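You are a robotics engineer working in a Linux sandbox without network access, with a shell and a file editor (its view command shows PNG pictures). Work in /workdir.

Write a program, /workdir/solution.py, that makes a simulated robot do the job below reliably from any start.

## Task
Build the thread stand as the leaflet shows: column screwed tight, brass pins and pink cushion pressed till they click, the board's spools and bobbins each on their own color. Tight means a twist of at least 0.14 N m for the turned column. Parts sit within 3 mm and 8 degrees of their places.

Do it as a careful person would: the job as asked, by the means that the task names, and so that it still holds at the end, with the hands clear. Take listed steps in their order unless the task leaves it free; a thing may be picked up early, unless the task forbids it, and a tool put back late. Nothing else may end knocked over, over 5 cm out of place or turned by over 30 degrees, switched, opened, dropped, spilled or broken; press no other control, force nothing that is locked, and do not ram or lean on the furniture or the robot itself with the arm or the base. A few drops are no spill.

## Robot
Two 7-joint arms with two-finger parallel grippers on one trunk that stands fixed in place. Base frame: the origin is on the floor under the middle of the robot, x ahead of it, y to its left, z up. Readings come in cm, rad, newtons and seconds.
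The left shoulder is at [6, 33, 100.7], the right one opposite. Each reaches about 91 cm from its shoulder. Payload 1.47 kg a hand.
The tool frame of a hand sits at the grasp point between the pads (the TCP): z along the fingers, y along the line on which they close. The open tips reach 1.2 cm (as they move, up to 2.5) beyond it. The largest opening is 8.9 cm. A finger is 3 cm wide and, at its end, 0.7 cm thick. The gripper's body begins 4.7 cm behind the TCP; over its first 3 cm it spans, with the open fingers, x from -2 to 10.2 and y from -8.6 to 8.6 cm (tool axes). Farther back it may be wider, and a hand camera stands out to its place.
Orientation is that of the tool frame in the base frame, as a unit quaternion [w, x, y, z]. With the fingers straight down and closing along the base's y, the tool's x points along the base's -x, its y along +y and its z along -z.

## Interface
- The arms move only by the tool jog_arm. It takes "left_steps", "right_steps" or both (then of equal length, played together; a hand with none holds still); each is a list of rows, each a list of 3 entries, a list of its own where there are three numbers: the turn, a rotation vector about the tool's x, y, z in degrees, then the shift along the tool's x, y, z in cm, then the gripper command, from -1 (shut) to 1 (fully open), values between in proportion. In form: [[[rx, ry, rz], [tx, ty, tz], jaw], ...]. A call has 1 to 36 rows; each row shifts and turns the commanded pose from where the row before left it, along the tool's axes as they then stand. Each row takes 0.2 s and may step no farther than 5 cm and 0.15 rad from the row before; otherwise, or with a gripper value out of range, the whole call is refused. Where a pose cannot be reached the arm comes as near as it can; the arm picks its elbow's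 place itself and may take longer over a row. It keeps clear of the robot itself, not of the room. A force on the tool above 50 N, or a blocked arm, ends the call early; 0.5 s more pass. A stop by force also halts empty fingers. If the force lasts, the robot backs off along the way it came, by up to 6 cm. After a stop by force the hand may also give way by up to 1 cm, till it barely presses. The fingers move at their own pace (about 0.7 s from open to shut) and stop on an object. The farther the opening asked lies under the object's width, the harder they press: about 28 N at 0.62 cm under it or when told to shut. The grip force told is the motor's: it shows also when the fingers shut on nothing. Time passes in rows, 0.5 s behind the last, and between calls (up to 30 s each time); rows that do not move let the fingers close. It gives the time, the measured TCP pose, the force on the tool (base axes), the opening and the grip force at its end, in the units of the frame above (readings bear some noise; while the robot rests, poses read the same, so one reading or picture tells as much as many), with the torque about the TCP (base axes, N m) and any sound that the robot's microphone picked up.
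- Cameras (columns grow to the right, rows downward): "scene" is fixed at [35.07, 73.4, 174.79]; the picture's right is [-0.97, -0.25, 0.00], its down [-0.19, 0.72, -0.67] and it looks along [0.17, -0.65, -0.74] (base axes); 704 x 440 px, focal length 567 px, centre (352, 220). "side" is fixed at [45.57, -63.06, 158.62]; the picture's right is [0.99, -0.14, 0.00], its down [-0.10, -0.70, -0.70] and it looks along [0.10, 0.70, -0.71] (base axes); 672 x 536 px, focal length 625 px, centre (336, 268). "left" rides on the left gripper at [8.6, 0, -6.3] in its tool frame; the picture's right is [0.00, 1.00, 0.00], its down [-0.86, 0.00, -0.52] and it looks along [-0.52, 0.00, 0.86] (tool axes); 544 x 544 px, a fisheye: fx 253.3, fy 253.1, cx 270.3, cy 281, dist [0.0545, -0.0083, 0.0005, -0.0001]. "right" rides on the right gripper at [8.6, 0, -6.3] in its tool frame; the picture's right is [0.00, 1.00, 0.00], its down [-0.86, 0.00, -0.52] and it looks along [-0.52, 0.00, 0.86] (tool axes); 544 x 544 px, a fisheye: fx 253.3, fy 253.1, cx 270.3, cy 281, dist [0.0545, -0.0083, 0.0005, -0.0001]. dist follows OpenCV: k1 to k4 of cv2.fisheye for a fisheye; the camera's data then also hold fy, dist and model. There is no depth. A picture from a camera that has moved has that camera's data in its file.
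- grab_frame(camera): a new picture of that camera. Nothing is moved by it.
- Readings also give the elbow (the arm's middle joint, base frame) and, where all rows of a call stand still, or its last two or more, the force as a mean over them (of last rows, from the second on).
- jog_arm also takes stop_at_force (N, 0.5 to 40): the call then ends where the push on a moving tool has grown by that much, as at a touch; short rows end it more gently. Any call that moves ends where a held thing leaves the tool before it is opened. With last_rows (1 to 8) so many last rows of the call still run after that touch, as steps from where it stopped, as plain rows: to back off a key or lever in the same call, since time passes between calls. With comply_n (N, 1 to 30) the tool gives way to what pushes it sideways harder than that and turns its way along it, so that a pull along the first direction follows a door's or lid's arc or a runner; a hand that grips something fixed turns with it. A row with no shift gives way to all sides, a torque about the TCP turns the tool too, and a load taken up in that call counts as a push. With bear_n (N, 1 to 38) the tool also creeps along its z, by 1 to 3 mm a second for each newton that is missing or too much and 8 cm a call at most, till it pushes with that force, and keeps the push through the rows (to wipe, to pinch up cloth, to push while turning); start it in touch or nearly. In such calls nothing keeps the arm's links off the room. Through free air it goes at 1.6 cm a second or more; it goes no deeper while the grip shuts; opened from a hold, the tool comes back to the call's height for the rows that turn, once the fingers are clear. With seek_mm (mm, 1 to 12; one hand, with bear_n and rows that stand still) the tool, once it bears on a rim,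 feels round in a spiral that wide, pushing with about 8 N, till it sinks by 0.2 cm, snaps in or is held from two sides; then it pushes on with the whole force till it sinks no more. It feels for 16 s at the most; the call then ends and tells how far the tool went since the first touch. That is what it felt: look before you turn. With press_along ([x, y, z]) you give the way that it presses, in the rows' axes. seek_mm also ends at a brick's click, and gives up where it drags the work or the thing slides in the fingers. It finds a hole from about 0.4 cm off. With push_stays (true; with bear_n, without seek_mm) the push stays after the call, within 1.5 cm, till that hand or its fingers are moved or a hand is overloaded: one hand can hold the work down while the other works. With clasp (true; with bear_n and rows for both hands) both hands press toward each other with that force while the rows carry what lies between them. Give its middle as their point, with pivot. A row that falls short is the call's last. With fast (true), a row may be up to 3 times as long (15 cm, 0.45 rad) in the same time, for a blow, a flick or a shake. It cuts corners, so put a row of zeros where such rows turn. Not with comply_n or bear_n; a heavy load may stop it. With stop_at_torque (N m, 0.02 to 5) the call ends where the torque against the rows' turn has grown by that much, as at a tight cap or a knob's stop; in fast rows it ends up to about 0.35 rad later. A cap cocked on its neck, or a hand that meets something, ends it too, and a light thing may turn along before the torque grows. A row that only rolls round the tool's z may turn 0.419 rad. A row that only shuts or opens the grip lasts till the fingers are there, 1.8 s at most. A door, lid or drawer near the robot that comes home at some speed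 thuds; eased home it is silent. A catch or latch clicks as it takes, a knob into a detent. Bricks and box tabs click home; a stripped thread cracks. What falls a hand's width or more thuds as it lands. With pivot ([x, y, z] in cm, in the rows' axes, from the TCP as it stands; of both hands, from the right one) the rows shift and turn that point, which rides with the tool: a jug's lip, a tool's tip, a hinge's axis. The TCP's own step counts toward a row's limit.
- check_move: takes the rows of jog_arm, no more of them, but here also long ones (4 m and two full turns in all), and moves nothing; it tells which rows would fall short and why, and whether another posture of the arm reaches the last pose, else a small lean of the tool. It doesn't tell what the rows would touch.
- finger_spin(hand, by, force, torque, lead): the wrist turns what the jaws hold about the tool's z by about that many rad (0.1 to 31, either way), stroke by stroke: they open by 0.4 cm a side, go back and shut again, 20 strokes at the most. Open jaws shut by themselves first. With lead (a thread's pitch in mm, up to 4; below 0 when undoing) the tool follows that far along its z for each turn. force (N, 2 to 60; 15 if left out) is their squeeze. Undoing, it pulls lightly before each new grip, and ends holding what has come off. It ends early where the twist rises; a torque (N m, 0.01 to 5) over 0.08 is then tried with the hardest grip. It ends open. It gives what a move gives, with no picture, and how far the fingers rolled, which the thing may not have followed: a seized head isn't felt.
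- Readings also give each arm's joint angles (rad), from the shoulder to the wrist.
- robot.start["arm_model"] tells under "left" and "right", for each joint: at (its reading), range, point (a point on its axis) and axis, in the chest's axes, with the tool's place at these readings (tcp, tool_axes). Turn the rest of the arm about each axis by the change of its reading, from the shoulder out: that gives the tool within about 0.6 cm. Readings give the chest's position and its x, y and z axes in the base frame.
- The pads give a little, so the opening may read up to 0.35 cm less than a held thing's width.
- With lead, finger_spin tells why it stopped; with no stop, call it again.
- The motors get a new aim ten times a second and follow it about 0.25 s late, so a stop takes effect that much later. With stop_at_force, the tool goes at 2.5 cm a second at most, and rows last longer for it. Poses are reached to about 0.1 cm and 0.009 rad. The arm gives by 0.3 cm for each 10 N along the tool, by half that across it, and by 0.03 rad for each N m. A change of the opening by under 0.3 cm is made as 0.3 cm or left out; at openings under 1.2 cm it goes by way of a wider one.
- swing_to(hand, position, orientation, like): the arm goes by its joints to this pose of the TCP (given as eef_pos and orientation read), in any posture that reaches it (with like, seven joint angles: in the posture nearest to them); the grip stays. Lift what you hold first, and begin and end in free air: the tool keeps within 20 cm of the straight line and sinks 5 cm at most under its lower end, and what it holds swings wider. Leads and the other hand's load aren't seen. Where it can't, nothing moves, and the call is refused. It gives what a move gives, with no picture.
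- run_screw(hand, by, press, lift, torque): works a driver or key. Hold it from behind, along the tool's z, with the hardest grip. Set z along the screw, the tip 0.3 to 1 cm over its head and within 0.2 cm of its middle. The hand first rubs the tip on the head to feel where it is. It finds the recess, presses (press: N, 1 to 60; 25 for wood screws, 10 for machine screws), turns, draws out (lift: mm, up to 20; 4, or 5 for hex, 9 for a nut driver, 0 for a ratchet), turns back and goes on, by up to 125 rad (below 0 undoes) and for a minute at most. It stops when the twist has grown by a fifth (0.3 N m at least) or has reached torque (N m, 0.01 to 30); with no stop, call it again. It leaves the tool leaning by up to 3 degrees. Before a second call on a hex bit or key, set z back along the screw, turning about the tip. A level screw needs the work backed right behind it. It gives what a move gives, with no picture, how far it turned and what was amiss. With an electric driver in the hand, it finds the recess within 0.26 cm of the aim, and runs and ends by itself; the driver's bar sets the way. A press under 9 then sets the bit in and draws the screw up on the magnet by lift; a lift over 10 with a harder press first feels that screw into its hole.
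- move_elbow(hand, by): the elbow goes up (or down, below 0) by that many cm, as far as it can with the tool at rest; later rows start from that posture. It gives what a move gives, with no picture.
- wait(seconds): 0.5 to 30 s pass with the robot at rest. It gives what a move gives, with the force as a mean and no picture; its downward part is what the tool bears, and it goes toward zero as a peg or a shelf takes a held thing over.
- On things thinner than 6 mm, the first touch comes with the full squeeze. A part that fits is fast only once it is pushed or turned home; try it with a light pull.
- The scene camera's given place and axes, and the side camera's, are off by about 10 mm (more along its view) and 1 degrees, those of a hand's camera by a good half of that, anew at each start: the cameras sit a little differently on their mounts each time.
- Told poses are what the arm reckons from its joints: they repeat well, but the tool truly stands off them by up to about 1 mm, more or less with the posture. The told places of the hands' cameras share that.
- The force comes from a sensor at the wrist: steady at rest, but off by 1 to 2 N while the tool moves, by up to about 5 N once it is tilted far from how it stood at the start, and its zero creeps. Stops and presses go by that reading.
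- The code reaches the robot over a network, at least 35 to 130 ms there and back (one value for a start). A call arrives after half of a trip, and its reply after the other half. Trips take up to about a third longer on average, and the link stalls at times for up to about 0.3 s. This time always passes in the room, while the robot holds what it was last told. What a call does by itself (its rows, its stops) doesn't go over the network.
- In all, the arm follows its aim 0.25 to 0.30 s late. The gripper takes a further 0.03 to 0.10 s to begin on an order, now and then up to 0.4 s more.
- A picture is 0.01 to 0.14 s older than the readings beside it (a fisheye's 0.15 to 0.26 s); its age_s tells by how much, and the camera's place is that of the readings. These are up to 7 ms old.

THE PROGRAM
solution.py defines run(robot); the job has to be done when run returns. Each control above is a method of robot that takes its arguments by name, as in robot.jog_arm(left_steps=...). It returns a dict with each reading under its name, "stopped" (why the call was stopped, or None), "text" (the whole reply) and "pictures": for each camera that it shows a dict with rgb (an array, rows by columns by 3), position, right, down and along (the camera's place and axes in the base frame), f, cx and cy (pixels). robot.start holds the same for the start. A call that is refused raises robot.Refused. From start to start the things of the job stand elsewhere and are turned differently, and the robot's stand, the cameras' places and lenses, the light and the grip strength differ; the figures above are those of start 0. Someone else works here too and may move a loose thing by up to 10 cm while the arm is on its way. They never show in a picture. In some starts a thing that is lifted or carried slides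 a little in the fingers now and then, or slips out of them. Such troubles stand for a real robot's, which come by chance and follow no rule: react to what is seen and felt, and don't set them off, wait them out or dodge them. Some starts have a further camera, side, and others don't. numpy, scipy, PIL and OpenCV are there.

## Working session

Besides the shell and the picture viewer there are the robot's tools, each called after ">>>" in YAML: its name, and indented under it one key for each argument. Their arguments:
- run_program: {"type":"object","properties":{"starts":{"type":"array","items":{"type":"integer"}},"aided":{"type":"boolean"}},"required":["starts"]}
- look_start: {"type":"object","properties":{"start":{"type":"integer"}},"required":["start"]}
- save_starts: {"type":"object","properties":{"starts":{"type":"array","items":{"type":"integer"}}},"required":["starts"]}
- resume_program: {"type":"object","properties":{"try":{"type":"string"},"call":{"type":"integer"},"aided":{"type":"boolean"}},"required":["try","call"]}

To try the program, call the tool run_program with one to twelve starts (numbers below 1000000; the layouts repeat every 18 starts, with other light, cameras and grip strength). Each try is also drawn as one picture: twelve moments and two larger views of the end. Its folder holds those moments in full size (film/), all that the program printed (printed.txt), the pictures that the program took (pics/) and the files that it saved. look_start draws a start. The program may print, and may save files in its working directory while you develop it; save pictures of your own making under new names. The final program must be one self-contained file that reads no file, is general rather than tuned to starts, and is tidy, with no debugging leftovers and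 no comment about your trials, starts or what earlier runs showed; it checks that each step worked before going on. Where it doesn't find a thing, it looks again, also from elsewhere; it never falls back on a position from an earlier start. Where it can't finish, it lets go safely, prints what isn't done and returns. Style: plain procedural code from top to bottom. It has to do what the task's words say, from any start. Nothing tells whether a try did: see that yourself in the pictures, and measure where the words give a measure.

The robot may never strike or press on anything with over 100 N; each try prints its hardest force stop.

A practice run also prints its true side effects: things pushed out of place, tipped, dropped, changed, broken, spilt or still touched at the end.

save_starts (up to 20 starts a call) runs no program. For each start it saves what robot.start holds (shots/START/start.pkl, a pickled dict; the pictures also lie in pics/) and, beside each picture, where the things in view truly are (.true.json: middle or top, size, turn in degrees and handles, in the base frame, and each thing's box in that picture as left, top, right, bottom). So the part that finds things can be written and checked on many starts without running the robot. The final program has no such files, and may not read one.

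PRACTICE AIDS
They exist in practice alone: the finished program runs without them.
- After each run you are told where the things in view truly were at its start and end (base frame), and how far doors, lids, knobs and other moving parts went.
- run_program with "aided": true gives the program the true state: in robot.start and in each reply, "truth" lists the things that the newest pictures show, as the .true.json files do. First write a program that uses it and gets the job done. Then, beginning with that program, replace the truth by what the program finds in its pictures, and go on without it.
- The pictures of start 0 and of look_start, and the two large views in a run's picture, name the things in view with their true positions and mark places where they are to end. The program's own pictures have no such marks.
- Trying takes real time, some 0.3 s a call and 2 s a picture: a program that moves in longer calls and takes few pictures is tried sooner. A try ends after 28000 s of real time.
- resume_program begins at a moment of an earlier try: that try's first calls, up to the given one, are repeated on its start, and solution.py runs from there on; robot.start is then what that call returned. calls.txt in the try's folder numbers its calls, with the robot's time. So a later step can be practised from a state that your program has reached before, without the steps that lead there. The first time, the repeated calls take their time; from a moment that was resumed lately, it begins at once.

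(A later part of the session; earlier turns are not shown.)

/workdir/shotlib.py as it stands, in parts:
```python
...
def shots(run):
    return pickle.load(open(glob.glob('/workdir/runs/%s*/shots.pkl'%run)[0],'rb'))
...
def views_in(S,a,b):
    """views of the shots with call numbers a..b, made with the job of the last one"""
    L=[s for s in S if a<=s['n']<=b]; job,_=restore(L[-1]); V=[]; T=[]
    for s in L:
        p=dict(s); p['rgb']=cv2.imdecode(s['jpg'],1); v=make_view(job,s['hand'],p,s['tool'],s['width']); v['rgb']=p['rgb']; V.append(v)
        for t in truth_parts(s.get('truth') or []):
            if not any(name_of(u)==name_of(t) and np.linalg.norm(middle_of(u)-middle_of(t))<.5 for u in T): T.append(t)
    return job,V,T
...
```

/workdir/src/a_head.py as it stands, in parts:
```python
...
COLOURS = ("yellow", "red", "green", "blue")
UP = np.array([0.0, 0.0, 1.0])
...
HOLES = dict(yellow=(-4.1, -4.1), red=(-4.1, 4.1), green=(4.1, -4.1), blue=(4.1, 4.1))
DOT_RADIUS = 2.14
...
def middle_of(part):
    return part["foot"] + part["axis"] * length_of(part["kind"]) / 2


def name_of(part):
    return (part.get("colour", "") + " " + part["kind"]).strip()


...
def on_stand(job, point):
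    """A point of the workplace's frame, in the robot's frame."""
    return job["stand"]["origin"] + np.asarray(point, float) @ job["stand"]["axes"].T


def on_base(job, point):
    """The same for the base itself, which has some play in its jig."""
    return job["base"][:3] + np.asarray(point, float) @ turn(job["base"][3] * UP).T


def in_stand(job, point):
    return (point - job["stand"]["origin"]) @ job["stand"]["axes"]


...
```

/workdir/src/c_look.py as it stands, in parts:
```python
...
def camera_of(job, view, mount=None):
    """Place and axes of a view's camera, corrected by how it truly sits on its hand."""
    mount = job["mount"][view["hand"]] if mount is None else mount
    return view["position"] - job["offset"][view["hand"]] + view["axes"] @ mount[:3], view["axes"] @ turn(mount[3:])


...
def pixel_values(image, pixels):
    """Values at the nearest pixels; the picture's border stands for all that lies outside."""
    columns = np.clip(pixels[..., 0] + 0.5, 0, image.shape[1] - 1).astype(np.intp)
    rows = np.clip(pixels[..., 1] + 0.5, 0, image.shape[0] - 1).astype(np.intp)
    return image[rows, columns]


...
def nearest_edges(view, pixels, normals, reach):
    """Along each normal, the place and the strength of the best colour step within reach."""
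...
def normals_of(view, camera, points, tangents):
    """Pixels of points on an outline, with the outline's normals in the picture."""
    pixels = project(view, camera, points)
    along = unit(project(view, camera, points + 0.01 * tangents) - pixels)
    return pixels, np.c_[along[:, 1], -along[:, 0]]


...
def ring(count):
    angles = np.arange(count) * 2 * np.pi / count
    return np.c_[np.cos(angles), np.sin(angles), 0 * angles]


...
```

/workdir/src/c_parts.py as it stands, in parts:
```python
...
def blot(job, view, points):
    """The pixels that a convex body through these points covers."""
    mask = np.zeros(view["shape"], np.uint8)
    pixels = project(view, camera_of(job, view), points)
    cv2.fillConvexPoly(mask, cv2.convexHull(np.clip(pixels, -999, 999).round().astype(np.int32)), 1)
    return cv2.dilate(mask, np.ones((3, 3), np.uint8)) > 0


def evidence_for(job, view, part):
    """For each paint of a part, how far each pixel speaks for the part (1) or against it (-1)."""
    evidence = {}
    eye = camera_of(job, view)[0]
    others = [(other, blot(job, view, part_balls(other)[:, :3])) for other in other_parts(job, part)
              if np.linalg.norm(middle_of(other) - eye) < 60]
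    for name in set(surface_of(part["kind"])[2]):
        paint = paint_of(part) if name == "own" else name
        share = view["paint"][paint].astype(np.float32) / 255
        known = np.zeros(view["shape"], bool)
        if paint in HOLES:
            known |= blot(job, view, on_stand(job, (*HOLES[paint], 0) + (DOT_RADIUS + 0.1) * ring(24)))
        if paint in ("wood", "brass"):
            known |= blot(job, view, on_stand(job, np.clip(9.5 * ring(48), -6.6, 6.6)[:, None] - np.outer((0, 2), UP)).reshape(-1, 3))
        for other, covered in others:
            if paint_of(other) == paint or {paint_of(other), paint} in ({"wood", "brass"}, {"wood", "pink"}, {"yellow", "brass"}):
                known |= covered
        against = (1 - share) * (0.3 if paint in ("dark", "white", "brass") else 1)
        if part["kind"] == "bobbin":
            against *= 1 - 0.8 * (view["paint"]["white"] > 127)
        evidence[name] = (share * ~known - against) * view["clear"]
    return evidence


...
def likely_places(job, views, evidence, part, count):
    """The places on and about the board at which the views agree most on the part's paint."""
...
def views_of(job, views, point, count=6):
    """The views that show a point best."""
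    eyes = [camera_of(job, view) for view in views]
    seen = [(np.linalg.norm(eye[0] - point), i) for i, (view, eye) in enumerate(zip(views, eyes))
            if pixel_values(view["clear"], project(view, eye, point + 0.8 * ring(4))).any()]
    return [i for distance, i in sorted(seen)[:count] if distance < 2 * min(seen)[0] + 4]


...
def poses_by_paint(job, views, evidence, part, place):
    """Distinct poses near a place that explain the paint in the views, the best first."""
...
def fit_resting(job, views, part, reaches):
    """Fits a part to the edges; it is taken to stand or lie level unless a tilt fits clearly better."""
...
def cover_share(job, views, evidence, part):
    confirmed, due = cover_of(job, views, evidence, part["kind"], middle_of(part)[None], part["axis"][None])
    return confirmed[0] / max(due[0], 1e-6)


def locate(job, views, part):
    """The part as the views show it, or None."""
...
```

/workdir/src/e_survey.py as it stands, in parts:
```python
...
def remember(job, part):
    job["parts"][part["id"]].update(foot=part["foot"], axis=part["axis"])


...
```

View /workdir/v/hold.png

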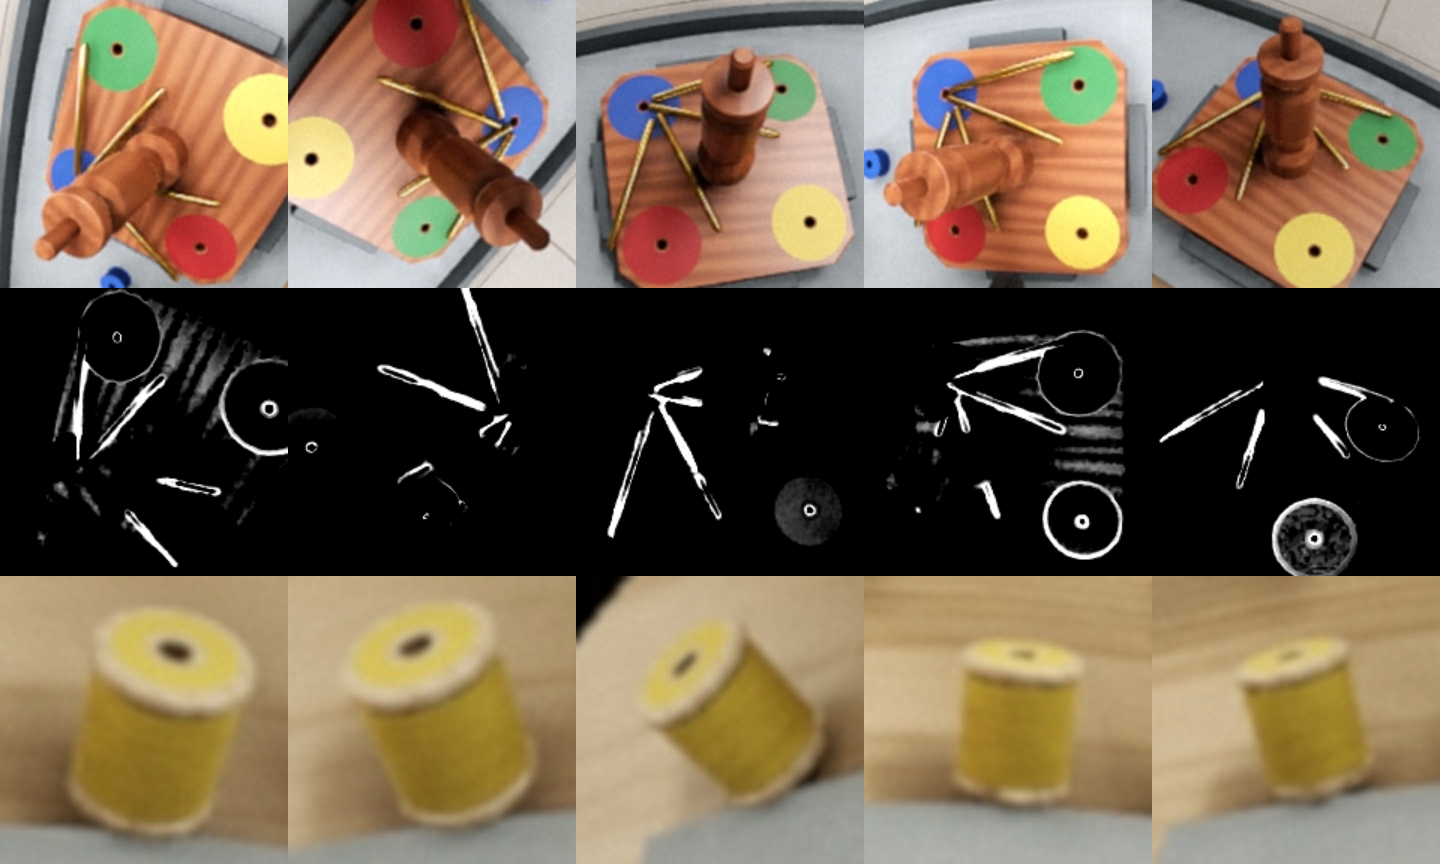

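```bash
cd /workdir; cat > t.py <<'EOF'
exec(open('shotlib.py').read())
S=shots('019_start11')
job,V,T=views_in(S,3,71); V=[v for i,v in enumerate(V)]
part=[p for p in job['parts'] if name_of(p)=='yellow spool'][0]
t=[t for t in T if name_of(t)=='yellow spool'][0]
ev=[evidence_for(job,v,part) for v in V]
for place in likely_places(job,V,ev,part,3):
    ch=views_of(job,V,place); near=[V[i] for i in ch]; maps=[ev[i] for i in ch]
    print('place',in_stand(job,place),len(ch))
    for pose in poses_by_paint(job,near,maps,part,place):
        q=fit_resting(job,near,pose,(3,3,2,1.5)); print('  ',in_stand(job,middle_of(pose)),pose['axis'],'->',in_stand(job,middle_of(q)),q['axis'],'m%.2f c%.2f'%(q['match'],cover_share(job,near,maps,q)))
# sharpness by dots
for run in ('019_start11','019_start0','019_start14','019_start16','018'):
    job,V,T=views_in(shots(run),3,71); out={}
    for v in V:
        middles=np.array([(*HOLES[c],0) for c in COLOURS]); rims=(middles[:,None]+DOT_RADIUS*ring(40)).reshape(-1,3); tg=np.tile(np.cross(UP,ring(40)),(4,1))
        px,n=normals_of(v,camera_of(job,v),on_base(job,rims),tg); e,s=nearest_edges(v,px,n,2)
        ok=s>.08
        if ok.sum()>100:
            wide=np.linalg.norm(pixel_values(v['tones'],e+4*n)-pixel_values(v['tones'],e-4*n),axis=1)
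            out.setdefault(v['hand'],[]).append((np.median(s[ok]),np.median(s[ok]/wide[ok])))
    print(run,{h:np.median(x,0) for h,x in out.items()})
EOF
OMP_NUM_THREADS=1 python t.py; grep "locate" runs/019_start11/log.txt | head -15 | cut -c30-130
```

```text
place [13.4 28.4 -0.8] 6
   [13.67 28.43 -0.4 ] [0.45 0.   0.9 ] -> [13.89 28.46 -0.46] [0.32 0.02 0.95] m0.24 c0.91
   [14.2  28.4  -0.65] [ 0.17 -0.01  0.98] -> [13.91 28.46 -0.43] [0.31 0.02 0.95] m0.24 c0.91
   [13.96 28.33 -0.35] [ 0.7  -0.01  0.71] -> [14.   28.41 -0.46] [ 0.61 -0.05  0.79] m0.14 c0.66
   [14.08 28.51 -1.11] [ 0.32 -0.94 -0.13] -> [13.83 28.69 -0.85] [ 0.3  -0.91 -0.28] m0.10 c0.48
place [ 3.  12.4 -2.6] 6
place [ 11.4 -12.    2.2] 6
019_start11 {'left': array([0.27, 0.47], dtype=float32), 'right': array([0.4 , 0.57], dtype=float32)}
019_start0 {'left': array([0.32, 0.56], dtype=float32), 'right': array([0.39, 0.5 ], dtype=float32)}
019_start14 {'left': array([0.32, 0.53], dtype=float32), 'right': array([0.46, 0.54], dtype=float32)}
019_start16 {'left': array([0.37, 0.54], dtype=float32), 'right': array([0.41, 0.52], dtype=float32)}
018 {'left': array([0.32, 0.51], dtype=float32), 'right': array([0.45, 0.55], dtype=float32)}
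ushion = cushion [-11.19 -31.65  -0.33] [-0.27 -0.    0.96] m0.59 c0.79
ellow spool = None
ed spool = red spool [ 0.32 23.63  0.  ] [-0.  0.  1.] m0.31 c0.69
reen spool = green spool [-9.49 31.89  0.  ] [ 0. -0.  1.] m0.32 c0.72
lue spool = blue spool [-9.17 15.98 -0.  ] [ 0. -0.  1.] m0.36 c0.79
ellow bobbin = yellow bobbin [ 2.81 12.2  -1.4 ] [-0.  0.  1.] m0.37 c0.66
ed bobbin = red bobbin [-0.86 32.22 -1.4 ] [ 0. -0.  1.] m0.39 c0.71
reen bobbin = green bobbin [-11.05  26.9   -2.3 ] [-0. -0.  1.] m0.43 c0.62
lue bobbin = blue bobbin [ 5.64 17.55 -1.4 ] [-0. -0.  1.] m0.47 c0.85
olumn = column [-11.44 -11.09  -1.08] [-0.6  -0.79 -0.15] m0.59 c0.97
ollar = collar [  1.96 -24.98  -1.2 ] [-0.  0.  1.] m0.59 c0.84
in = pin [ -5.54 -22.16   1.8 ] [-0.  0.  1.] m0.50 c0.40
in = pin [ -5.64 -17.35   1.8 ] [-0.  0.  1.] m0.51 c0.28
in = pin [ -5.53 -26.94   1.8 ] [-0.  0.  1.] m0.46 c0.38
in = pin [ -5.52 -13.01   1.8 ] [-0.  0.  1.] m0.37 c0.05
```

```bash
cd /workdir; python - <<'EOF'
p='src/c_parts.py'; s=open(p).read()
s=s.replace('''        if paint in HOLES:
            known |= blot(job, view, on_stand(job, (*HOLES[paint], 0) + (DOT_RADIUS + 0.1) * ring(24)))
        if paint in ("wood", "brass"):
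''','''        dot = HOLES.get("yellow" if paint == "brass" else paint)
        if dot:
            known |= blot(job, view, on_base(job, (*dot, 0) + (DOT_RADIUS + 0.15) * ring(24)))
        if paint == "wood":
''')
s=s.replace('''({"wood", "brass"}, {"wood", "pink"}, {"yellow", "brass"})''','''({"wood", "pink"}, {"yellow", "brass"})''')
open(p,'w').write(s)
EOF
cat > tpin.py <<'EOF'
exec(open('shotlib.py').read())
cases=[('019_start0',757,814),('019_start14',622,677),('019_start16',473,528),('019_start16',443,457),('019_start11',3,71),('019_start0',3,73),('019_start14',3,71)]
for ci,(run,a,b) in enumerate(cases):
    if len(sys.argv)>1 and str(ci) not in sys.argv[1]: continue
    job,V,T=views_in(shots(run),a,b)
    pins=[p for p in job['parts'] if p['kind']=='pin' and not p['done']]
    for p in pins: p.pop('foot',None); p['seated']=False
    if b<80:
        for p in job['parts']:
            t=[t for t in T if name_of(t)==name_of(p)]
            if p['kind']!='pin' and t: p.update(foot=t[0]['foot'],axis=t[0]['axis'])
    print(run,a,len(V),'true',[in_stand(job,middle_of(t)) for t in T if t['kind']=='pin' and abs(t['foot'][2]-87.7)>.15])
    for p in pins+[dict(pins[0],id=99)]:
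        t0=time.time(); q=locate(job,V,p)
        if q is None: print('   None'); continue
        t=min([t for t in T if t['kind']=='pin'],key=lambda t:np.linalg.norm(middle_of(t)-middle_of(q)))
        print('  ',in_stand(job,middle_of(q)),q['axis'],'err',middle_of(t)-middle_of(q),'m%.2f c%.2f %.0fs'%(q['match'],q['cover'],time.time()-t0))
        if p['id']!=99: remember(job,q)
EOF
OMP_NUM_THREADS=1 python tpin.py
```

```text
019_start0 757 18 true [array([2.36, 0.24, 0.23]), array([-0.45,  5.34,  0.23]), array([-0.35,  2.14,  0.23]), array([ 5.06, -0.16,  0.23])]
   [0.75 2.38 0.25] [-0.96 -0.27  0.  ] err [-1.09 -0.24 -0.02] m0.41 c0.34 1s
   [-0.34  5.27  0.25] [-0.9   0.43  0.  ] err [-0.11  0.07 -0.02] m0.56 c0.37 1s
   None
   None
   None
019_start14 622 18 true [array([ 3.01, -9.61, -1.81]), array([-0.52, -4.33,  0.19])]
   [-0.61 -4.27  0.25] [-1.    0.09  0.  ] err [ 0.09 -0.06 -0.06] m0.55 c0.19 1s
   [ 3.86 -9.46 -1.75] [-0.99 -0.1   0.  ] err [-0.85 -0.16 -0.06] m0.53 c0.12 1s
   None
019_start16 473 18 true [array([-9.1 , -0.96, -0.95])]
   [-9.46 -0.97 -1.21] [0.86 0.24 0.44] err [0.35 0.01 0.26] m0.56 c0.77 1s
   None
019_start16 443 5 true [array([-9.1 , -0.96, -0.95])]
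   [-9.11 -0.68 -1.18] [0.84 0.16 0.52] err [ 0.   -0.27  0.23] m0.52 c0.68 1s
   None
019_start11 3 20 true [array([ -5.71, -12.55,   1.8 ]), array([ -5.66, -17.35,   1.8 ]), array([ -5.62, -22.15,   1.8 ]), array([ -5.57, -26.95,   1.8 ])]
   [ -5.54 -22.16   1.8 ] [-0.  0.  1.] err [-0.08  0.01 -0.  ] m0.50 c0.40 1s
   [ -5.64 -17.35   1.8 ] [-0.  0.  1.] err [-0.03  0.   -0.  ] m0.50 c0.27 1s
   [ -5.53 -26.94   1.8 ] [-0.  0.  1.] err [-0.04 -0.01 -0.  ] m0.45 c0.36 1s
   [ -5.71 -12.59   1.8 ] [ 0. -0.  1.] err [-0.    0.05 -0.  ] m0.47 c0.24 1s
   None
019_start0 3 20 true [array([ -5.83, -12.47,   1.83]), array([ -5.83, -17.27,   1.83]), array([ -5.83, -22.07,   1.83]), array([ -5.82, -26.87,   1.83])]
   [ -5.75 -17.32   1.8 ] [-0. -0.  1.] err [-0.08  0.05  0.03] m0.43 c0.28 1s
   [ -5.76 -12.5    1.8 ] [ 0. -0.  1.] err [-0.07  0.04  0.03] m0.45 c0.19 1s
   [ -5.72 -22.11   1.8 ] [ 0. -0.  1.] err [-0.1   0.04  0.03] m0.41 c0.20 1s
   [ -5.82 -26.87   1.8 ] [-0.  0.  1.] err [-0.    0.    0.03] m0.37 c0.24 1s
   None
019_start14 3 20 true [array([ -5.78, -12.56,   1.79]), array([ -5.76, -17.36,   1.79]), array([ -5.73, -22.16,   1.79]), array([ -5.71, -26.96,   1.79])]
   [ -5.73 -17.35   1.8 ] [-0. -0.  1.] err [-0.02 -0.   -0.01] m0.48 c0.21 1s
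   [ -5.76 -12.59   1.8 ] [ 0. -0.  1.] err [-0.02  0.03 -0.01] m0.49 c0.16 1s
   [ -5.71 -27.01   1.8 ] [-0. -0.  1.] err [ 0.    0.05 -0.01] m0.44 c0.26 1s
   [ -5.7  -22.19   1.8 ] [ 0. -0.  1.] err [-0.04  0.03 -0.01] m0.44 c0.15 1s
   None
```

```bash
cd /workdir && ls && wc -l src/*.py && cat src/a_head.py src/b_hand.py
```

```text
allfind.sh
build.py
cal0.py
cam0.py
dev.sh
devlib.py
fix0.pkl
lg.py
lsall.py
mont.py
pics
runs
shotlib.py
shots
solution.py
src
start0
t.py
tcol.py
tdbg.py
tfind.py
thold.py
tlay.py
tlook.py
tpin.py
tplan.py
tprof.py
tprof2.py
tseat.py
tzoom.py
undefined.py
v
   206 src/a_head.py
   309 src/b_hand.py
   191 src/c_look.py
   296 src/c_parts.py
   167 src/d_plan.py
   191 src/e_survey.py
   442 src/f_steps.py
    85 src/x_debug.py
    65 src/x_mech.py
    32 src/x_survey.py
    20 src/x_truth.py
  2004 total
"""Builds the thread stand in the leaflet's order: column, pins, spools, bobbins, collar, cushion.

Lengths are in cm. A part is a body of revolution, placed by the middle of its foot and by its
axis from foot to top. The dict "job" carries the robot, its last reading and all that was seen.
"""
import functools
import itertools

import cv2
import numpy as np
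from scipy import ndimage
from scipy.optimize import least_squares
from scipy.spatial.transform import Rotation

HANDS = ("left", "right")
COLOURS = ("yellow", "red", "green", "blue")
UP = np.array([0.0, 0.0, 1.0])
FINGERS_DOWN = np.diag([1.0, -1.0, -1.0])

# hull: cylinders (radius, from, to) that enclose the part; bands: the stretches that the pads may
# hold, as (from, to, width, least length of contact); two_way: either end may be the foot.
KINDS = {
    "column": dict(hull=[(1.48, 0, 1.9), (1.29, 0, 8.55), (0.38, 8.5, 10.2)], two_way=False,
                   bands=[(3.95, 8.5, 2.55, 2.0), (0.0, 1.6, 2.92, 1.3), (8.55, 10.2, 0.74, 1.2)]),
    "pin": dict(hull=[(0.25, 0, 7.6)], two_way=True, bands=[(3.2, 7.6, 0.5, 1.8)]),
    "spool": dict(hull=[(1.6, 0, 4.0)], two_way=True, bands=[(0.0, 4.0, 3.15, 1.4)]),
    "bobbin": dict(hull=[(1.0, 0, 1.2)], two_way=True, bands=[(0.0, 1.2, 2.0, 0.7)]),
    "collar": dict(hull=[(2.8, 0, 1.6)], two_way=False, bands=[(0.3, 1.6, 5.55, 0.7)]),
    "cushion": dict(hull=[(1.8, 0, 4.1), (2.35, 0.6, 3.8)], two_way=False, bands=[(1.2, 3.2, 4.65, 1.2)]),
}

# What a part looks like, from the middle of its foot to the middle of its top: radius, height and
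# the paint of the stretch that begins there ("own" is the colour of a spool or bobbin).
PROFILES = {
    "column": [(0, 0, "dark"), (0.3, 0, "wood"), (1.42, 0, "wood"), (1.47, 1.58, "wood"), (0.99, 2.2, "wood"),
               (0.91, 3.0, "wood"), (1.27, 3.92, "wood"), (1.26, 6.82, "wood"), (1.0, 7.44, "wood"),
               (1.25, 8.02, "wood"), (1.23, 8.5, "wood"), (0.4, 8.55, "wood"), (0.35, 10.2, "wood"), (0, 10.2, "")],
    "pin": [(0, 0, "brass"), (0.25, 0, "brass"), (0.25, 7.6, "brass"), (0, 7.6, "")],
    "spool": [(0, 0, "dark"), (0.28, 0, ""), (0.63, 0, "own"), (1.19, 0, ""), (1.47, 0, ""), (1.6, 0.15, ""),
              (1.56, 0.45, ""), (1.48, 0.48, "own"), (1.48, 3.52, ""), (1.56, 3.55, ""), (1.6, 3.85, ""), (1.47, 4, ""),
              (1.19, 4, "own"), (0.63, 4, ""), (0.28, 4, "dark"), (0, 4, "")],
    "bobbin": [(0, 0, "dark"), (0.24, 0, "own"), (1.01, 0.06, "own"), (1.01, 1.14, "own"), (0.24, 1.2, "dark"), (0, 1.2, "")],
    "collar": [(0, 0, "dark"), (0.4, 0, "wood"), (2.44, 0, "wood"), (2.74, 0.28, "wood"), (2.79, 1.25, "wood"),
               (2.56, 1.5, "wood"), (2.5, 0.56, "wood"), (0.4, 0.52, "dark"), (0, 0.52, "")],
    "cushion": [(0, 0, "dark"), (0.4, 0, "wood"), (1.76, 0, "wood"), (1.8, 0.5, "pink"), (2.13, 0.8, "pink"),
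                (2.32, 1.7, "pink"), (2.33, 2.85, "pink"), (2.07, 3.56, "pink"), (1.3, 3.92, "pink"),
                (0.5, 4.08, "white"), (0, 4.1, "")],
}

# The workplace in the frame of the base's top face: boxes as (from, to) along x, y and z.
BOARD = ((-10.0, 12.0), (-33.0, 33.0), (-4.0, -2.0))
TABLE = ((-14.0, 60.0), (-90.0, 90.0), (-9.0, -2.9))
PLATE = ((-6.6, 6.6), (-6.6, 6.6), (-4.0, 0.0))
RACK = ((-7.0, -4.6), (-29.0, -10.4), (-4.0, -0.4))
FIXTURES = (
    BOARD, TABLE, PLATE, RACK,
    ((-7.8, 7.8), (-3.1, 3.1), (-4.0, -1.0)),      # jig
    ((-3.1, 3.1), (-7.8, 7.8), (-4.0, -1.0)),
    ((10.1, 12.0), (-20.3, 20.3), (-4.0, -0.4)),   # the leaflet's ledge
    ((27.0, 60.0), (-90.0, 90.0), (-4.0, 40.0)),   # the machines at the back
)
LEAFLET = dict(foot=np.array([11.0, 0.0, -2.0]), lean=np.radians(27), half_width=20.9, length=33.0)
WOOL_CONE = dict(foot=np.array([23.0, -27.0, -2.9]), radius=4.8, height=15.5)
HOLES = dict(yellow=(-4.1, -4.1), red=(-4.1, 4.1), green=(4.1, -4.1), blue=(4.1, 4.1))
DOT_RADIUS = 2.14

# Where each kind ends, in the leaflet's order. height: of its foot over the base; entry: how much
# higher it meets its hole or peg; sink: how far below that it is surely in; play: how far off the
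# middle it still goes in; proud: how much too high it stands till it is screwed or pressed home;
# gaps: how far above its place it may be let go.
SEATS = {
    "column": dict(height=0.0, entry=1.3, sink=0.55, play=0.1, proud=0.3, gaps=(0.3,)),
    "pin": dict(height=-1.2, entry=1.2, sink=0.25, play=0.08, proud=0.4, gaps=(0,)),
    "spool": dict(height=0.0, entry=6.4, sink=1.0, play=0.25, proud=0, gaps=(0, 0.8, 1.6)),
    "bobbin": dict(height=4.0, entry=2.4, sink=0.8, play=0.18, proud=0, gaps=(0, 0.6, 1.1)),
    "collar": dict(height=8.5, entry=1.7, sink=0.7, play=0.1, proud=0, gaps=(0, 0.5)),
    "cushion": dict(height=9.0, entry=1.25, sink=0.55, play=0.1, proud=0.1, gaps=(0,)),
}
PUSH_FITS = ("pin", "cushion")
TIGHT = 0.2   # N m; a margin over the 0.14 asked for
CAMERA = np.array([8.6, 0.0, -6.3])
RELEASE_PLAY = 0.8
GOOD_PLAN, FAIR_PLAN = 3.8, 2.6

# Paints as ranges (hue from, hue to, least saturation), once a picture is balanced on the board's grey.
LEAST_MATCH = 0.28
BOARD_GREY = (0.485, 0.5, 0.515)
PAINTS = dict(yellow=[(37, 64, 0.5), (42, 64, 0.25)], red=[(-10, 7, 0.27)], green=[(100, 155, 0.2)],
              blue=[(213, 243, 0.24)], pink=[(-40, -10, 0.25)], wood=[(6, 26, 0.3), (4, 22, 0.15)],
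              brass=[(25, 48, 0.48)])


# ---------------------------------------------------------------- geometry

def unit(v):
    v = np.asarray(v, float)
    return v / np.maximum(np.linalg.norm(v, axis=-1, keepdims=True), 1e-9)


def turn(rotvec):
    return Rotation.from_rotvec(rotvec).as_matrix()


def angle_between(a, b):
    return np.degrees(np.arccos(np.clip(np.sum(unit(a) * unit(b), axis=-1), -1, 1)))


def frame_along(axis, beside=(0.0, 1.0, 0.0)):
    """Frames whose z is the axis and whose y lies as near to `beside` as it can."""
    z = unit(axis)
    x = np.cross(beside, z)
    x = unit(np.where(np.linalg.norm(x, axis=-1, keepdims=True) < 0.05, np.cross(UP, z), x))
    return np.stack([x, np.cross(z, x), z], axis=-1)


def length_of(kind):
    return max(top for _, _, top in KINDS[kind]["hull"])


def radius_of(kind):
    return max(radius for radius, _, _ in KINDS[kind]["hull"])


def middle_of(part):
    return part["foot"] + part["axis"] * length_of(part["kind"]) / 2


def name_of(part):
    return (part.get("colour", "") + " " + part["kind"]).strip()


def placed(part, foot, axis):
    return dict(part, foot=np.asarray(foot, float), axis=unit(axis))


def reversed_part(part):
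    return placed(part, part["foot"] + part["axis"] * length_of(part["kind"]), -part["axis"])


def on_stand(job, point):
    """A point of the workplace's frame, in the robot's frame."""
    return job["stand"]["origin"] + np.asarray(point, float) @ job["stand"]["axes"].T


def on_base(job, point):
    """The same for the base itself, which has some play in its jig."""
    return job["base"][:3] + np.asarray(point, float) @ turn(job["base"][3] * UP).T


def in_stand(job, point):
    return (point - job["stand"]["origin"]) @ job["stand"]["axes"]


def corner_distance(*excesses):
    """Signed distance from a shape, given how far a point lies beyond each pair of its faces."""
    outside = np.sqrt(sum(np.maximum(e, 0) ** 2 for e in excesses))
    return outside + np.minimum(np.maximum.reduce(excesses), 0)


def box_distance(points, box):
    return corner_distance(*[np.abs(points[..., i] - (a + b) / 2) - (b - a) / 2
                             for i, (a, b) in enumerate(box)])


def hull_distance(points, foot, axis, hull):
    offset = points - foot.astype(points.dtype)
    along = offset @ axis.astype(points.dtype)
    across = np.sqrt(np.maximum(np.einsum("...i,...i", offset, offset) - along ** 2, 0))
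    return np.minimum.reduce([corner_distance(across - r, np.abs(along - (a + b) / 2) - (b - a) / 2)
                              for r, a, b in hull])


def part_distance(points, part):
    return hull_distance(points, part["foot"], part["axis"], KINDS[part["kind"]]["hull"])


def fixture_distance(job, points):
    if "stand" not in job:
        return points[..., 2] - job["shoulder"]["left"][2]
    local = in_stand(job, points).astype(np.float32)
    found = [box_distance(local, box) for box in FIXTURES]
    found.append(hull_distance(local, WOOL_CONE["foot"], UP, [(WOOL_CONE["radius"], 0, WOOL_CONE["height"])]))
    x, y, z = np.moveaxis(local - LEAFLET["foot"].astype(np.float32), -1, 0)
    sin, cos = float(np.sin(LEAFLET["lean"])), float(np.cos(LEAFLET["lean"]))
    found.append(corner_distance(z * sin - x * cos, np.abs(y) - LEAFLET["half_width"],
                                 x * sin + z * cos - LEAFLET["length"]))
    return np.minimum.reduce(found)


def scene_distance(job, points, parts):
    """Distance of points from the fixtures and from these parts."""
    points = np.asarray(points, np.float32)
    flat = points.reshape(-1, 3)
    distance = fixture_distance(job, flat)
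    for part in parts:
        reach = np.hypot(length_of(part["kind"]) / 2, radius_of(part["kind"])) + 7
        offset = flat - middle_of(part).astype(np.float32)
        near = np.einsum("ij,ij->i", offset, offset) < reach ** 2
        distance[near] = np.minimum(distance[near], part_distance(flat[near], part))
    return distance.reshape(points.shape[:-1])


def other_parts(job, part=None):
    """The parts whose place is known, without this one."""
    return [p for p in job["parts"] if "foot" in p and (part is None or p["id"] != part["id"])]


# ---------------------------------------------------------------- the hand and what it may touch

def tip_reach(width):
    """How far the finger tips stand beyond the TCP at this opening."""
    return np.sqrt(5.5 ** 2 - (width / 2 - 0.9) ** 2) - 3.0


def finger_balls(width):
    """Balls (x, y, z, radius) in the tool frame that fill both fingers."""
    pad, tip = width / 2, tip_reach(width)
    balls = [(x, pad + y, tip, 0) for x in (-1.5, 0, 1.5) for y in (0, 0.7)]
    balls += [(x, pad + 0.35, tip - z, 0.35) for x in (-1.15, -0.55, 0, 0.55, 1.15) for z in (0.5, 1.2)]
    balls += [(x, pad + 0.48, tip - z, 0.48) for x in (-1.05, 0, 1.05) for z in (2.0, 2.7, 3.4)]
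    balls += [(x, pad + 0.7, tip - 4.3, 0.7) for x in (-0.9, 0, 0.9)]
    return np.array([(x, side * y, z, r) for x, y, z, r in balls for side in (-1, 1)])


def body_balls(width):
    """Balls that fill the links, the gripper's body, its camera and the wrist."""
    pad, tip = width / 2, tip_reach(width)
    bend = np.arcsin((pad - 0.9) / 5.5) + 0.42
    knuckle = np.array([3.5 + 5 * np.sin(bend), -9.1 + 5 * np.cos(bend)])
    joint, root = np.array([pad + 2.6, tip - 6.1]), np.array([pad + 1.1, tip - 4.6])
    links = [(0, *knuckle, 0.9), (0, *(knuckle + joint) / 2, 0.9), (0, *(knuckle + (3.5, -9.1)) / 2, 0.9)]
    links += [(x, *at, 0.9) for x in (-0.7, 0.7) for at in (joint, root, (joint + root) / 2, (root + (2, -7.6)) / 2)]
    balls = [(x, side * y, z, r) for x, y, z, r in links for side in (-1, 1)]
    balls += [(x, y, -5.6, 1.0) for x in (-1.5, -0.5, 0.5, 1.5) for y in np.linspace(-4.2, 4.2, 8)]
    balls += [(0, y, z, r) for y, z, r in [(-2.6, -8, 3.0), (0, -8, 3.0), (2.6, -8, 3.0), (-1.7, -11, 3.5), (1.7, -11, 3.5)]]
    balls += [(0, 0, -14, 4.4), (0, 0, -17, 5.4), (0, 0, -21, 5), (0, 0, -25, 5)]
    balls += [(-4.4, y, z, 1.5) for y in (-0.8, 0.8) for z in (-8.6, -10.9)]
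    balls += [(9.2, 0, -7.9, 2.2), (7.2, 0, -9.9, 0.8), (5.9, 0, -10.9, 0.8), (4.6, 0, -11.9, 0.8)]
    return np.array(balls)


def part_balls(part):
    """Points on the rims of a part, as balls without size."""
    angles = np.arange(10) * np.pi / 5
    ring = np.c_[np.cos(angles), np.sin(angles), 0 * angles] @ frame_along(part["axis"]).T
    points = [part["foot"] + height * part["axis"] + radius * ring
              for radius, low, high in KINDS[part["kind"]]["hull"]
              for height in np.linspace(low, high, 2 + int((high - low) / 1.5))]
    return np.pad(np.concatenate(points), ((0, 0), (0, 1)))


def ball_clearance(job, positions, frames, balls, parts):
    """For each tool pose, the least room between these balls and the scene."""
    least = []
    for i in range(0, len(positions), 500):
        points = positions[i:i + 500, None] + balls[:, :3] @ frames[i:i + 500].transpose(0, 2, 1)
        least.append((scene_distance(job, points, parts) - balls[:, 3]).min(axis=1))
    return np.concatenate(least) if least else np.zeros(0)


def wrist_clearance(job, positions, frames):
    """The room under the last joint, which may hang 7.6 cm below the axis of a leaning tool."""
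    along = frames[:, :, 2]
    joint = positions - 24.7 * along - 7.6 * (UP - along * along[:, 2:])
    return scene_distance(job, joint, other_parts(job)) - 6.0


def reach_margin(job, hand, positions, frames):
    """How much farther the arm could stretch at these tool poses."""
    along = frames[..., 2]
    wrist = positions - 24.7 * along - job["shoulder"][hand]
    axial = np.sum(wrist * along, axis=-1)
    radial = np.sqrt(np.maximum(np.sum(wrist ** 2, axis=-1) - axial ** 2, 0))
    return 64.6 - np.hypot(axial, radial - 7.6)


def bearing(job, hand, positions):
    offset = positions - job["shoulder"][hand]
    return np.arctan2(offset[..., 1], offset[..., 0])


def coordinates(job, hand, positions, frames):
    """Tool poses as (x, y, z, lean about x, lean about y, roll); roll counts from the arm's bearing."""
    along = frames[..., 2]
    lean = unit(np.cross(-UP, along)) * np.arccos(np.clip(-along[..., 2:], -1, 1))
    side = np.einsum("...ji,...j->...i", turn(lean), frames[..., 0])
    roll = np.arctan2(side[..., 1], side[..., 0]) - bearing(job, hand, positions)
    return np.concatenate([positions, lean[..., :2], ((roll + np.pi) % (2 * np.pi) - np.pi)[..., None]], axis=-1)


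def poses_at(job, hand, coords):
    positions = coords[..., :3]
    yaw = coords[..., 5] + bearing(job, hand, positions)
    lean = np.concatenate([coords[..., 3:5], 0 * coords[..., :1]], axis=-1)
    return positions, turn(lean) @ turn(yaw[..., None] * UP) @ FINGERS_DOWN


def comfort(job, hand, positions, frames, rise):
    """How well the arm can take these poses and rise from them; -inf where it cannot."""
    coords = coordinates(job, hand, positions, frames)
    reach = np.minimum(reach_margin(job, hand, positions, frames),
                       reach_margin(job, hand, positions + rise * UP, frames))
    lean, roll = np.degrees(np.hypot(coords[:, 3], coords[:, 4])), np.degrees(np.abs(coords[:, 5]))
    score = 0.3 * np.minimum(reach, 2.5) - (lean / 60) ** 2 - 0.4 * (roll / 140) ** 2
    return np.where((reach > 0.6) & (lean < 72) & (roll < 145), score, -np.inf)


# ---------------------------------------------------------------- moving

def call(job, control, **arguments):
    reply = getattr(job["robot"], control)(**arguments)
    job["reading"] = reply
    job["heard"] += str(reply.get("heard", ""))
    for hand, load in job["load"].items():
        if load and job["jaw"][hand] == -1 and width_of(job, hand) < 0.4 * load["width"]:
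            job["load"][hand] = None
    return reply


def pose_of(job, hand):
    w, x, y, z = job["reading"][hand + "_orientation"]
    return job["reading"][hand + "_eef_pos"] - job["offset"][hand], Rotation.from_quat([x, y, z, w]).as_matrix()


def present(job, hand):
    """The hand's coordinates; the last joint tells on which side a roll near a half turn lies."""
    coords = coordinates(job, hand, *pose_of(job, hand))
    wound = job["reading"][hand + "_joint angles"][6] * (1 if hand == "left" else -1)
    coords[5] += 2 * np.pi * np.round((wound - coords[5]) / (2 * np.pi))
    return coords


def width_of(job, hand):
    return job["reading"][hand + "_width"]


def force_on(job, hand):
    return np.array(job["reading"].get(hand + "_mean force", job["reading"][hand + "_force"]))


def rows_through(job, hand, positions, frames):
    """The rows that lead from the present pose through these poses."""
    position, frame = pose_of(job, hand)
    rows = []
    for next_position, next_frame in zip(positions, frames):
        rotation = Rotation.from_matrix(frame.T @ next_frame).as_rotvec(degrees=True)
        rows.append([rotation.tolist(), ((next_position - position) @ frame).tolist(), job["jaw"][hand]])
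        position, frame = next_position, next_frame
    return rows


def still_rows(job, hand, count):
    return [[[0, 0, 0], [0, 0, 0], job["jaw"][hand]] for _ in range(count)]


def jog(job, hand, rows, **options):
    """Plays rows; returns why they were stopped, or None."""
    for i in range(0, len(rows), 36):
        stopped = call(job, "jog_arm", **{hand + "_steps": rows[i:i + 36]}, **options)["stopped"]
        if stopped:
            return stopped
    return None


def steady_force(job, hand):
    jog(job, hand, still_rows(job, hand, 3))
    return force_on(job, hand)


def shift(job, hand, offset, step=1.0, rest=0, **options):
    """Moves the tool along a straight line without turning it, then rests for so many rows."""
    count = max(1, int(np.ceil(np.linalg.norm(offset) / step)))
    row = [[0, 0, 0], (np.asarray(offset) @ pose_of(job, hand)[1] / count).tolist(), job["jaw"][hand]]
    return jog(job, hand, [row] * count + still_rows(job, hand, rest), **options)


def set_opening(job, hand, width):
    job["jaw"][hand] = float(np.clip(width / 4.44 - 1, -1, 1))
    jog(job, hand, still_rows(job, hand, 1))


def spread(waypoints, step, step_angle):
    """Coordinates along the straight stretches between waypoints, without the first."""
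    coords = []
    for a, b in zip(waypoints, waypoints[1:]):
        distance = np.linalg.norm(b[:3] - a[:3])
        angle = np.linalg.norm(b[3:] - a[3:]) + distance / 40
        count = int(np.ceil(max(distance / step, angle / step_angle, 1e-6)))
        coords += [a + (b - a) * (i + 1) / count for i in range(count)]
    return np.array(coords)


def move_straight(job, hand, position, frame, step=2.0, **options):
    ends = [present(job, hand), coordinates(job, hand, position, frame)]
    return jog(job, hand, rows_through(job, hand, *poses_at(job, hand, spread(ends, step, 0.13))), **options)


def settle_at(job, hand, position, frame, **options):
    """Goes to a nearby pose and corrects what the joints' steps leave over."""
    stopped = move_straight(job, hand, position, frame, **options)
    for _ in range(2):
        if stopped or np.linalg.norm(pose_of(job, hand)[0] - position) < 0.08:
            break
        stopped = move_straight(job, hand, position, frame, **options)
    return stopped


def way_out(job, hand, position, frame, width, load=None):
    """The end of a short straight way from a pose into free air, or None."""
    balls = np.concatenate([finger_balls(width), body_balls(width)] + ([part_balls(load)] if load else []))
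    back, upward = -frame[:, 2], UP if load else unit(UP - frame[:, 1] * frame[2, 1])
    ways = [back, unit(back + upward), upward][::-1 if load else 1] + [unit(back + side * frame[:, 0]) for side in (0.5, -0.5)]
    for room, way in itertools.product((1.3, 0.6), ways):
        positions = position + np.arange(0, 10.1, 0.3)[:, None] * way
        frames = np.tile(frame, (len(positions), 1, 1))
        clear = ball_clearance(job, positions, frames, balls, other_parts(job, load))
        passable = (clear > min(clear[0], 0.2) - 0.08) & (reach_margin(job, hand, positions, frames) > 0.2)
        free = np.flatnonzero(np.logical_and.accumulate(passable) & (clear > room))
        if len(free):
            return positions[max(free[0], 1)]
    return None


def withdraw(job, hand):
    """Takes the hand, and its load with it, straight out into free air."""
    position, frame = pose_of(job, hand)
    end = way_out(job, hand, position, frame, width_of(job, hand), job["load"][hand])
    move_straight(job, hand, position + 3 * UP if end is None else end, frame, step=0.8, stop_at_force=25)


def routes(job, hand, start, goal, loaded):
    """Waypoint lists from start to goal, the short and low ones first."""
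    rng = np.random.default_rng(0)
    found = []
    for trial in range(500):
        boldness = min(1.0, trial / 250)
        first, last = start.copy(), goal.copy()
        level = min(start[2], goal[2]) + rng.uniform(0, 8 + 14 * boldness)
        for point in (first, last):
            if rng.random() < 0.3:
                point[:3] -= poses_at(job, hand, point)[1][:, 2] * rng.uniform(2, 8)
            else:
                point[2] = max(point[2], level - rng.uniform(0, 8) * rng.integers(2))
        via = first + (last - first) * rng.uniform(0.1, 0.9)
        if rng.random() < 0.7:
            via[2] = max(via[2], level)
            via[:2] += rng.normal((-4, 0), 5) * boldness
            via[3:] = first[3:] + (last[3:] - first[3:]) * rng.random(3)
            heading = bearing(job, hand, via[:3])
            via[3:5] += np.array([np.sin(heading), -np.cos(heading)]) * rng.uniform(0, 0.6) * boldness
        found.append(np.array([start, first, via, last, goal]))
    found.append(np.array([start, *np.linspace(start, goal, 5)[1:]]))
    found = np.array(found)
    steps = np.diff(found, axis=1)
    lengths = np.linalg.norm(steps[..., :3], axis=2) + 4 * np.linalg.norm(steps[..., 3:], axis=2)
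    heights = (found[:, 1:, 2] + found[:, :-1, 2]) / 2 - min(start[2], goal[2])
    cost = (lengths * (1 + (0.15 if loaded else 0) * heights)).sum(axis=1)
    return found[np.argsort(cost)]


def in_reach(job, hand, positions, frames):
    """Asks the robot whether the arm can follow these poses."""
    keep = np.unique(np.linspace(len(positions) - 1, 0, min(30, len(positions))).round().astype(int))
    rows = rows_through(job, hand, positions[keep], frames[keep])
    return "fall short" not in job["robot"].check_move(**{hand + "_steps": rows})["text"]


def find_route(job, hand, position, frame, width):
    """Coordinates of a way to this pose on which the hand and its load touch nothing, or None."""
    load = job["load"][hand]
    parts = other_parts(job, load)
    balls = [finger_balls(width), body_balls(width)] + ([part_balls(load)] if load else [])
    balls = np.concatenate(balls)
    start, goal = present(job, hand), coordinates(job, hand, position, frame)
    ends = ball_clearance(job, *poses_at(job, hand, np.array([start, goal])), balls, parts)
    refusals = 0
    for waypoints in routes(job, hand, start, goal, load is not None):
        coords = spread(waypoints, 1.0, 0.07)
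        positions, frames = poses_at(job, hand, coords)
        if reach_margin(job, hand, positions, frames).min() < 0.3:
            continue
        if load:
            carried = in_stand(job, positions + frames @ middle_of(load))[:, 0]
            if carried.min() < min(carried[0], carried[-1], BOARD[0][0] + 3) - 0.3:
                continue
        needed = np.minimum.reduce([ends[0] - 0.15 + 0.2 * np.linalg.norm(positions - start[:3], axis=1),
                                    ends[1] - 0.15 + 0.2 * np.linalg.norm(positions - goal[:3], axis=1),
                                    np.full(len(coords), 1.3)])
        if any((ball_clearance(job, positions[i::4], frames[i::4], balls, parts) < needed[i::4]).any() for i in range(4)):
            continue
        if wrist_clearance(job, positions, frames).min() < 0:
            continue
        if in_reach(job, hand, positions, frames):
            return waypoints
        refusals += 1
        if refusals > 5:
            break
    return None


def travel(job, hand, position, frame, opening=None):
    """Takes the hand to a pose through free air; an empty hand may change its opening on the way."""
    width = width_of(job, hand)
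    if opening is not None and opening < width - 0.3 and width > 8:
        set_opening(job, hand, opening)
        width = opening
    waypoints = find_route(job, hand, position, frame, width if opening is None else max(width, opening))
    if waypoints is None:
        return False
    if opening is not None:
        job["jaw"][hand] = float(np.clip(opening / 4.44 - 1, -1, 1))
    coords = spread(waypoints, 2.0 if job["load"][hand] else 3.5, 0.135)
    stopped = jog(job, hand, rows_through(job, hand, *poses_at(job, hand, coords)) + still_rows(job, hand, 2))
    return not stopped and np.linalg.norm(pose_of(job, hand)[0] - position) < 1.0
```

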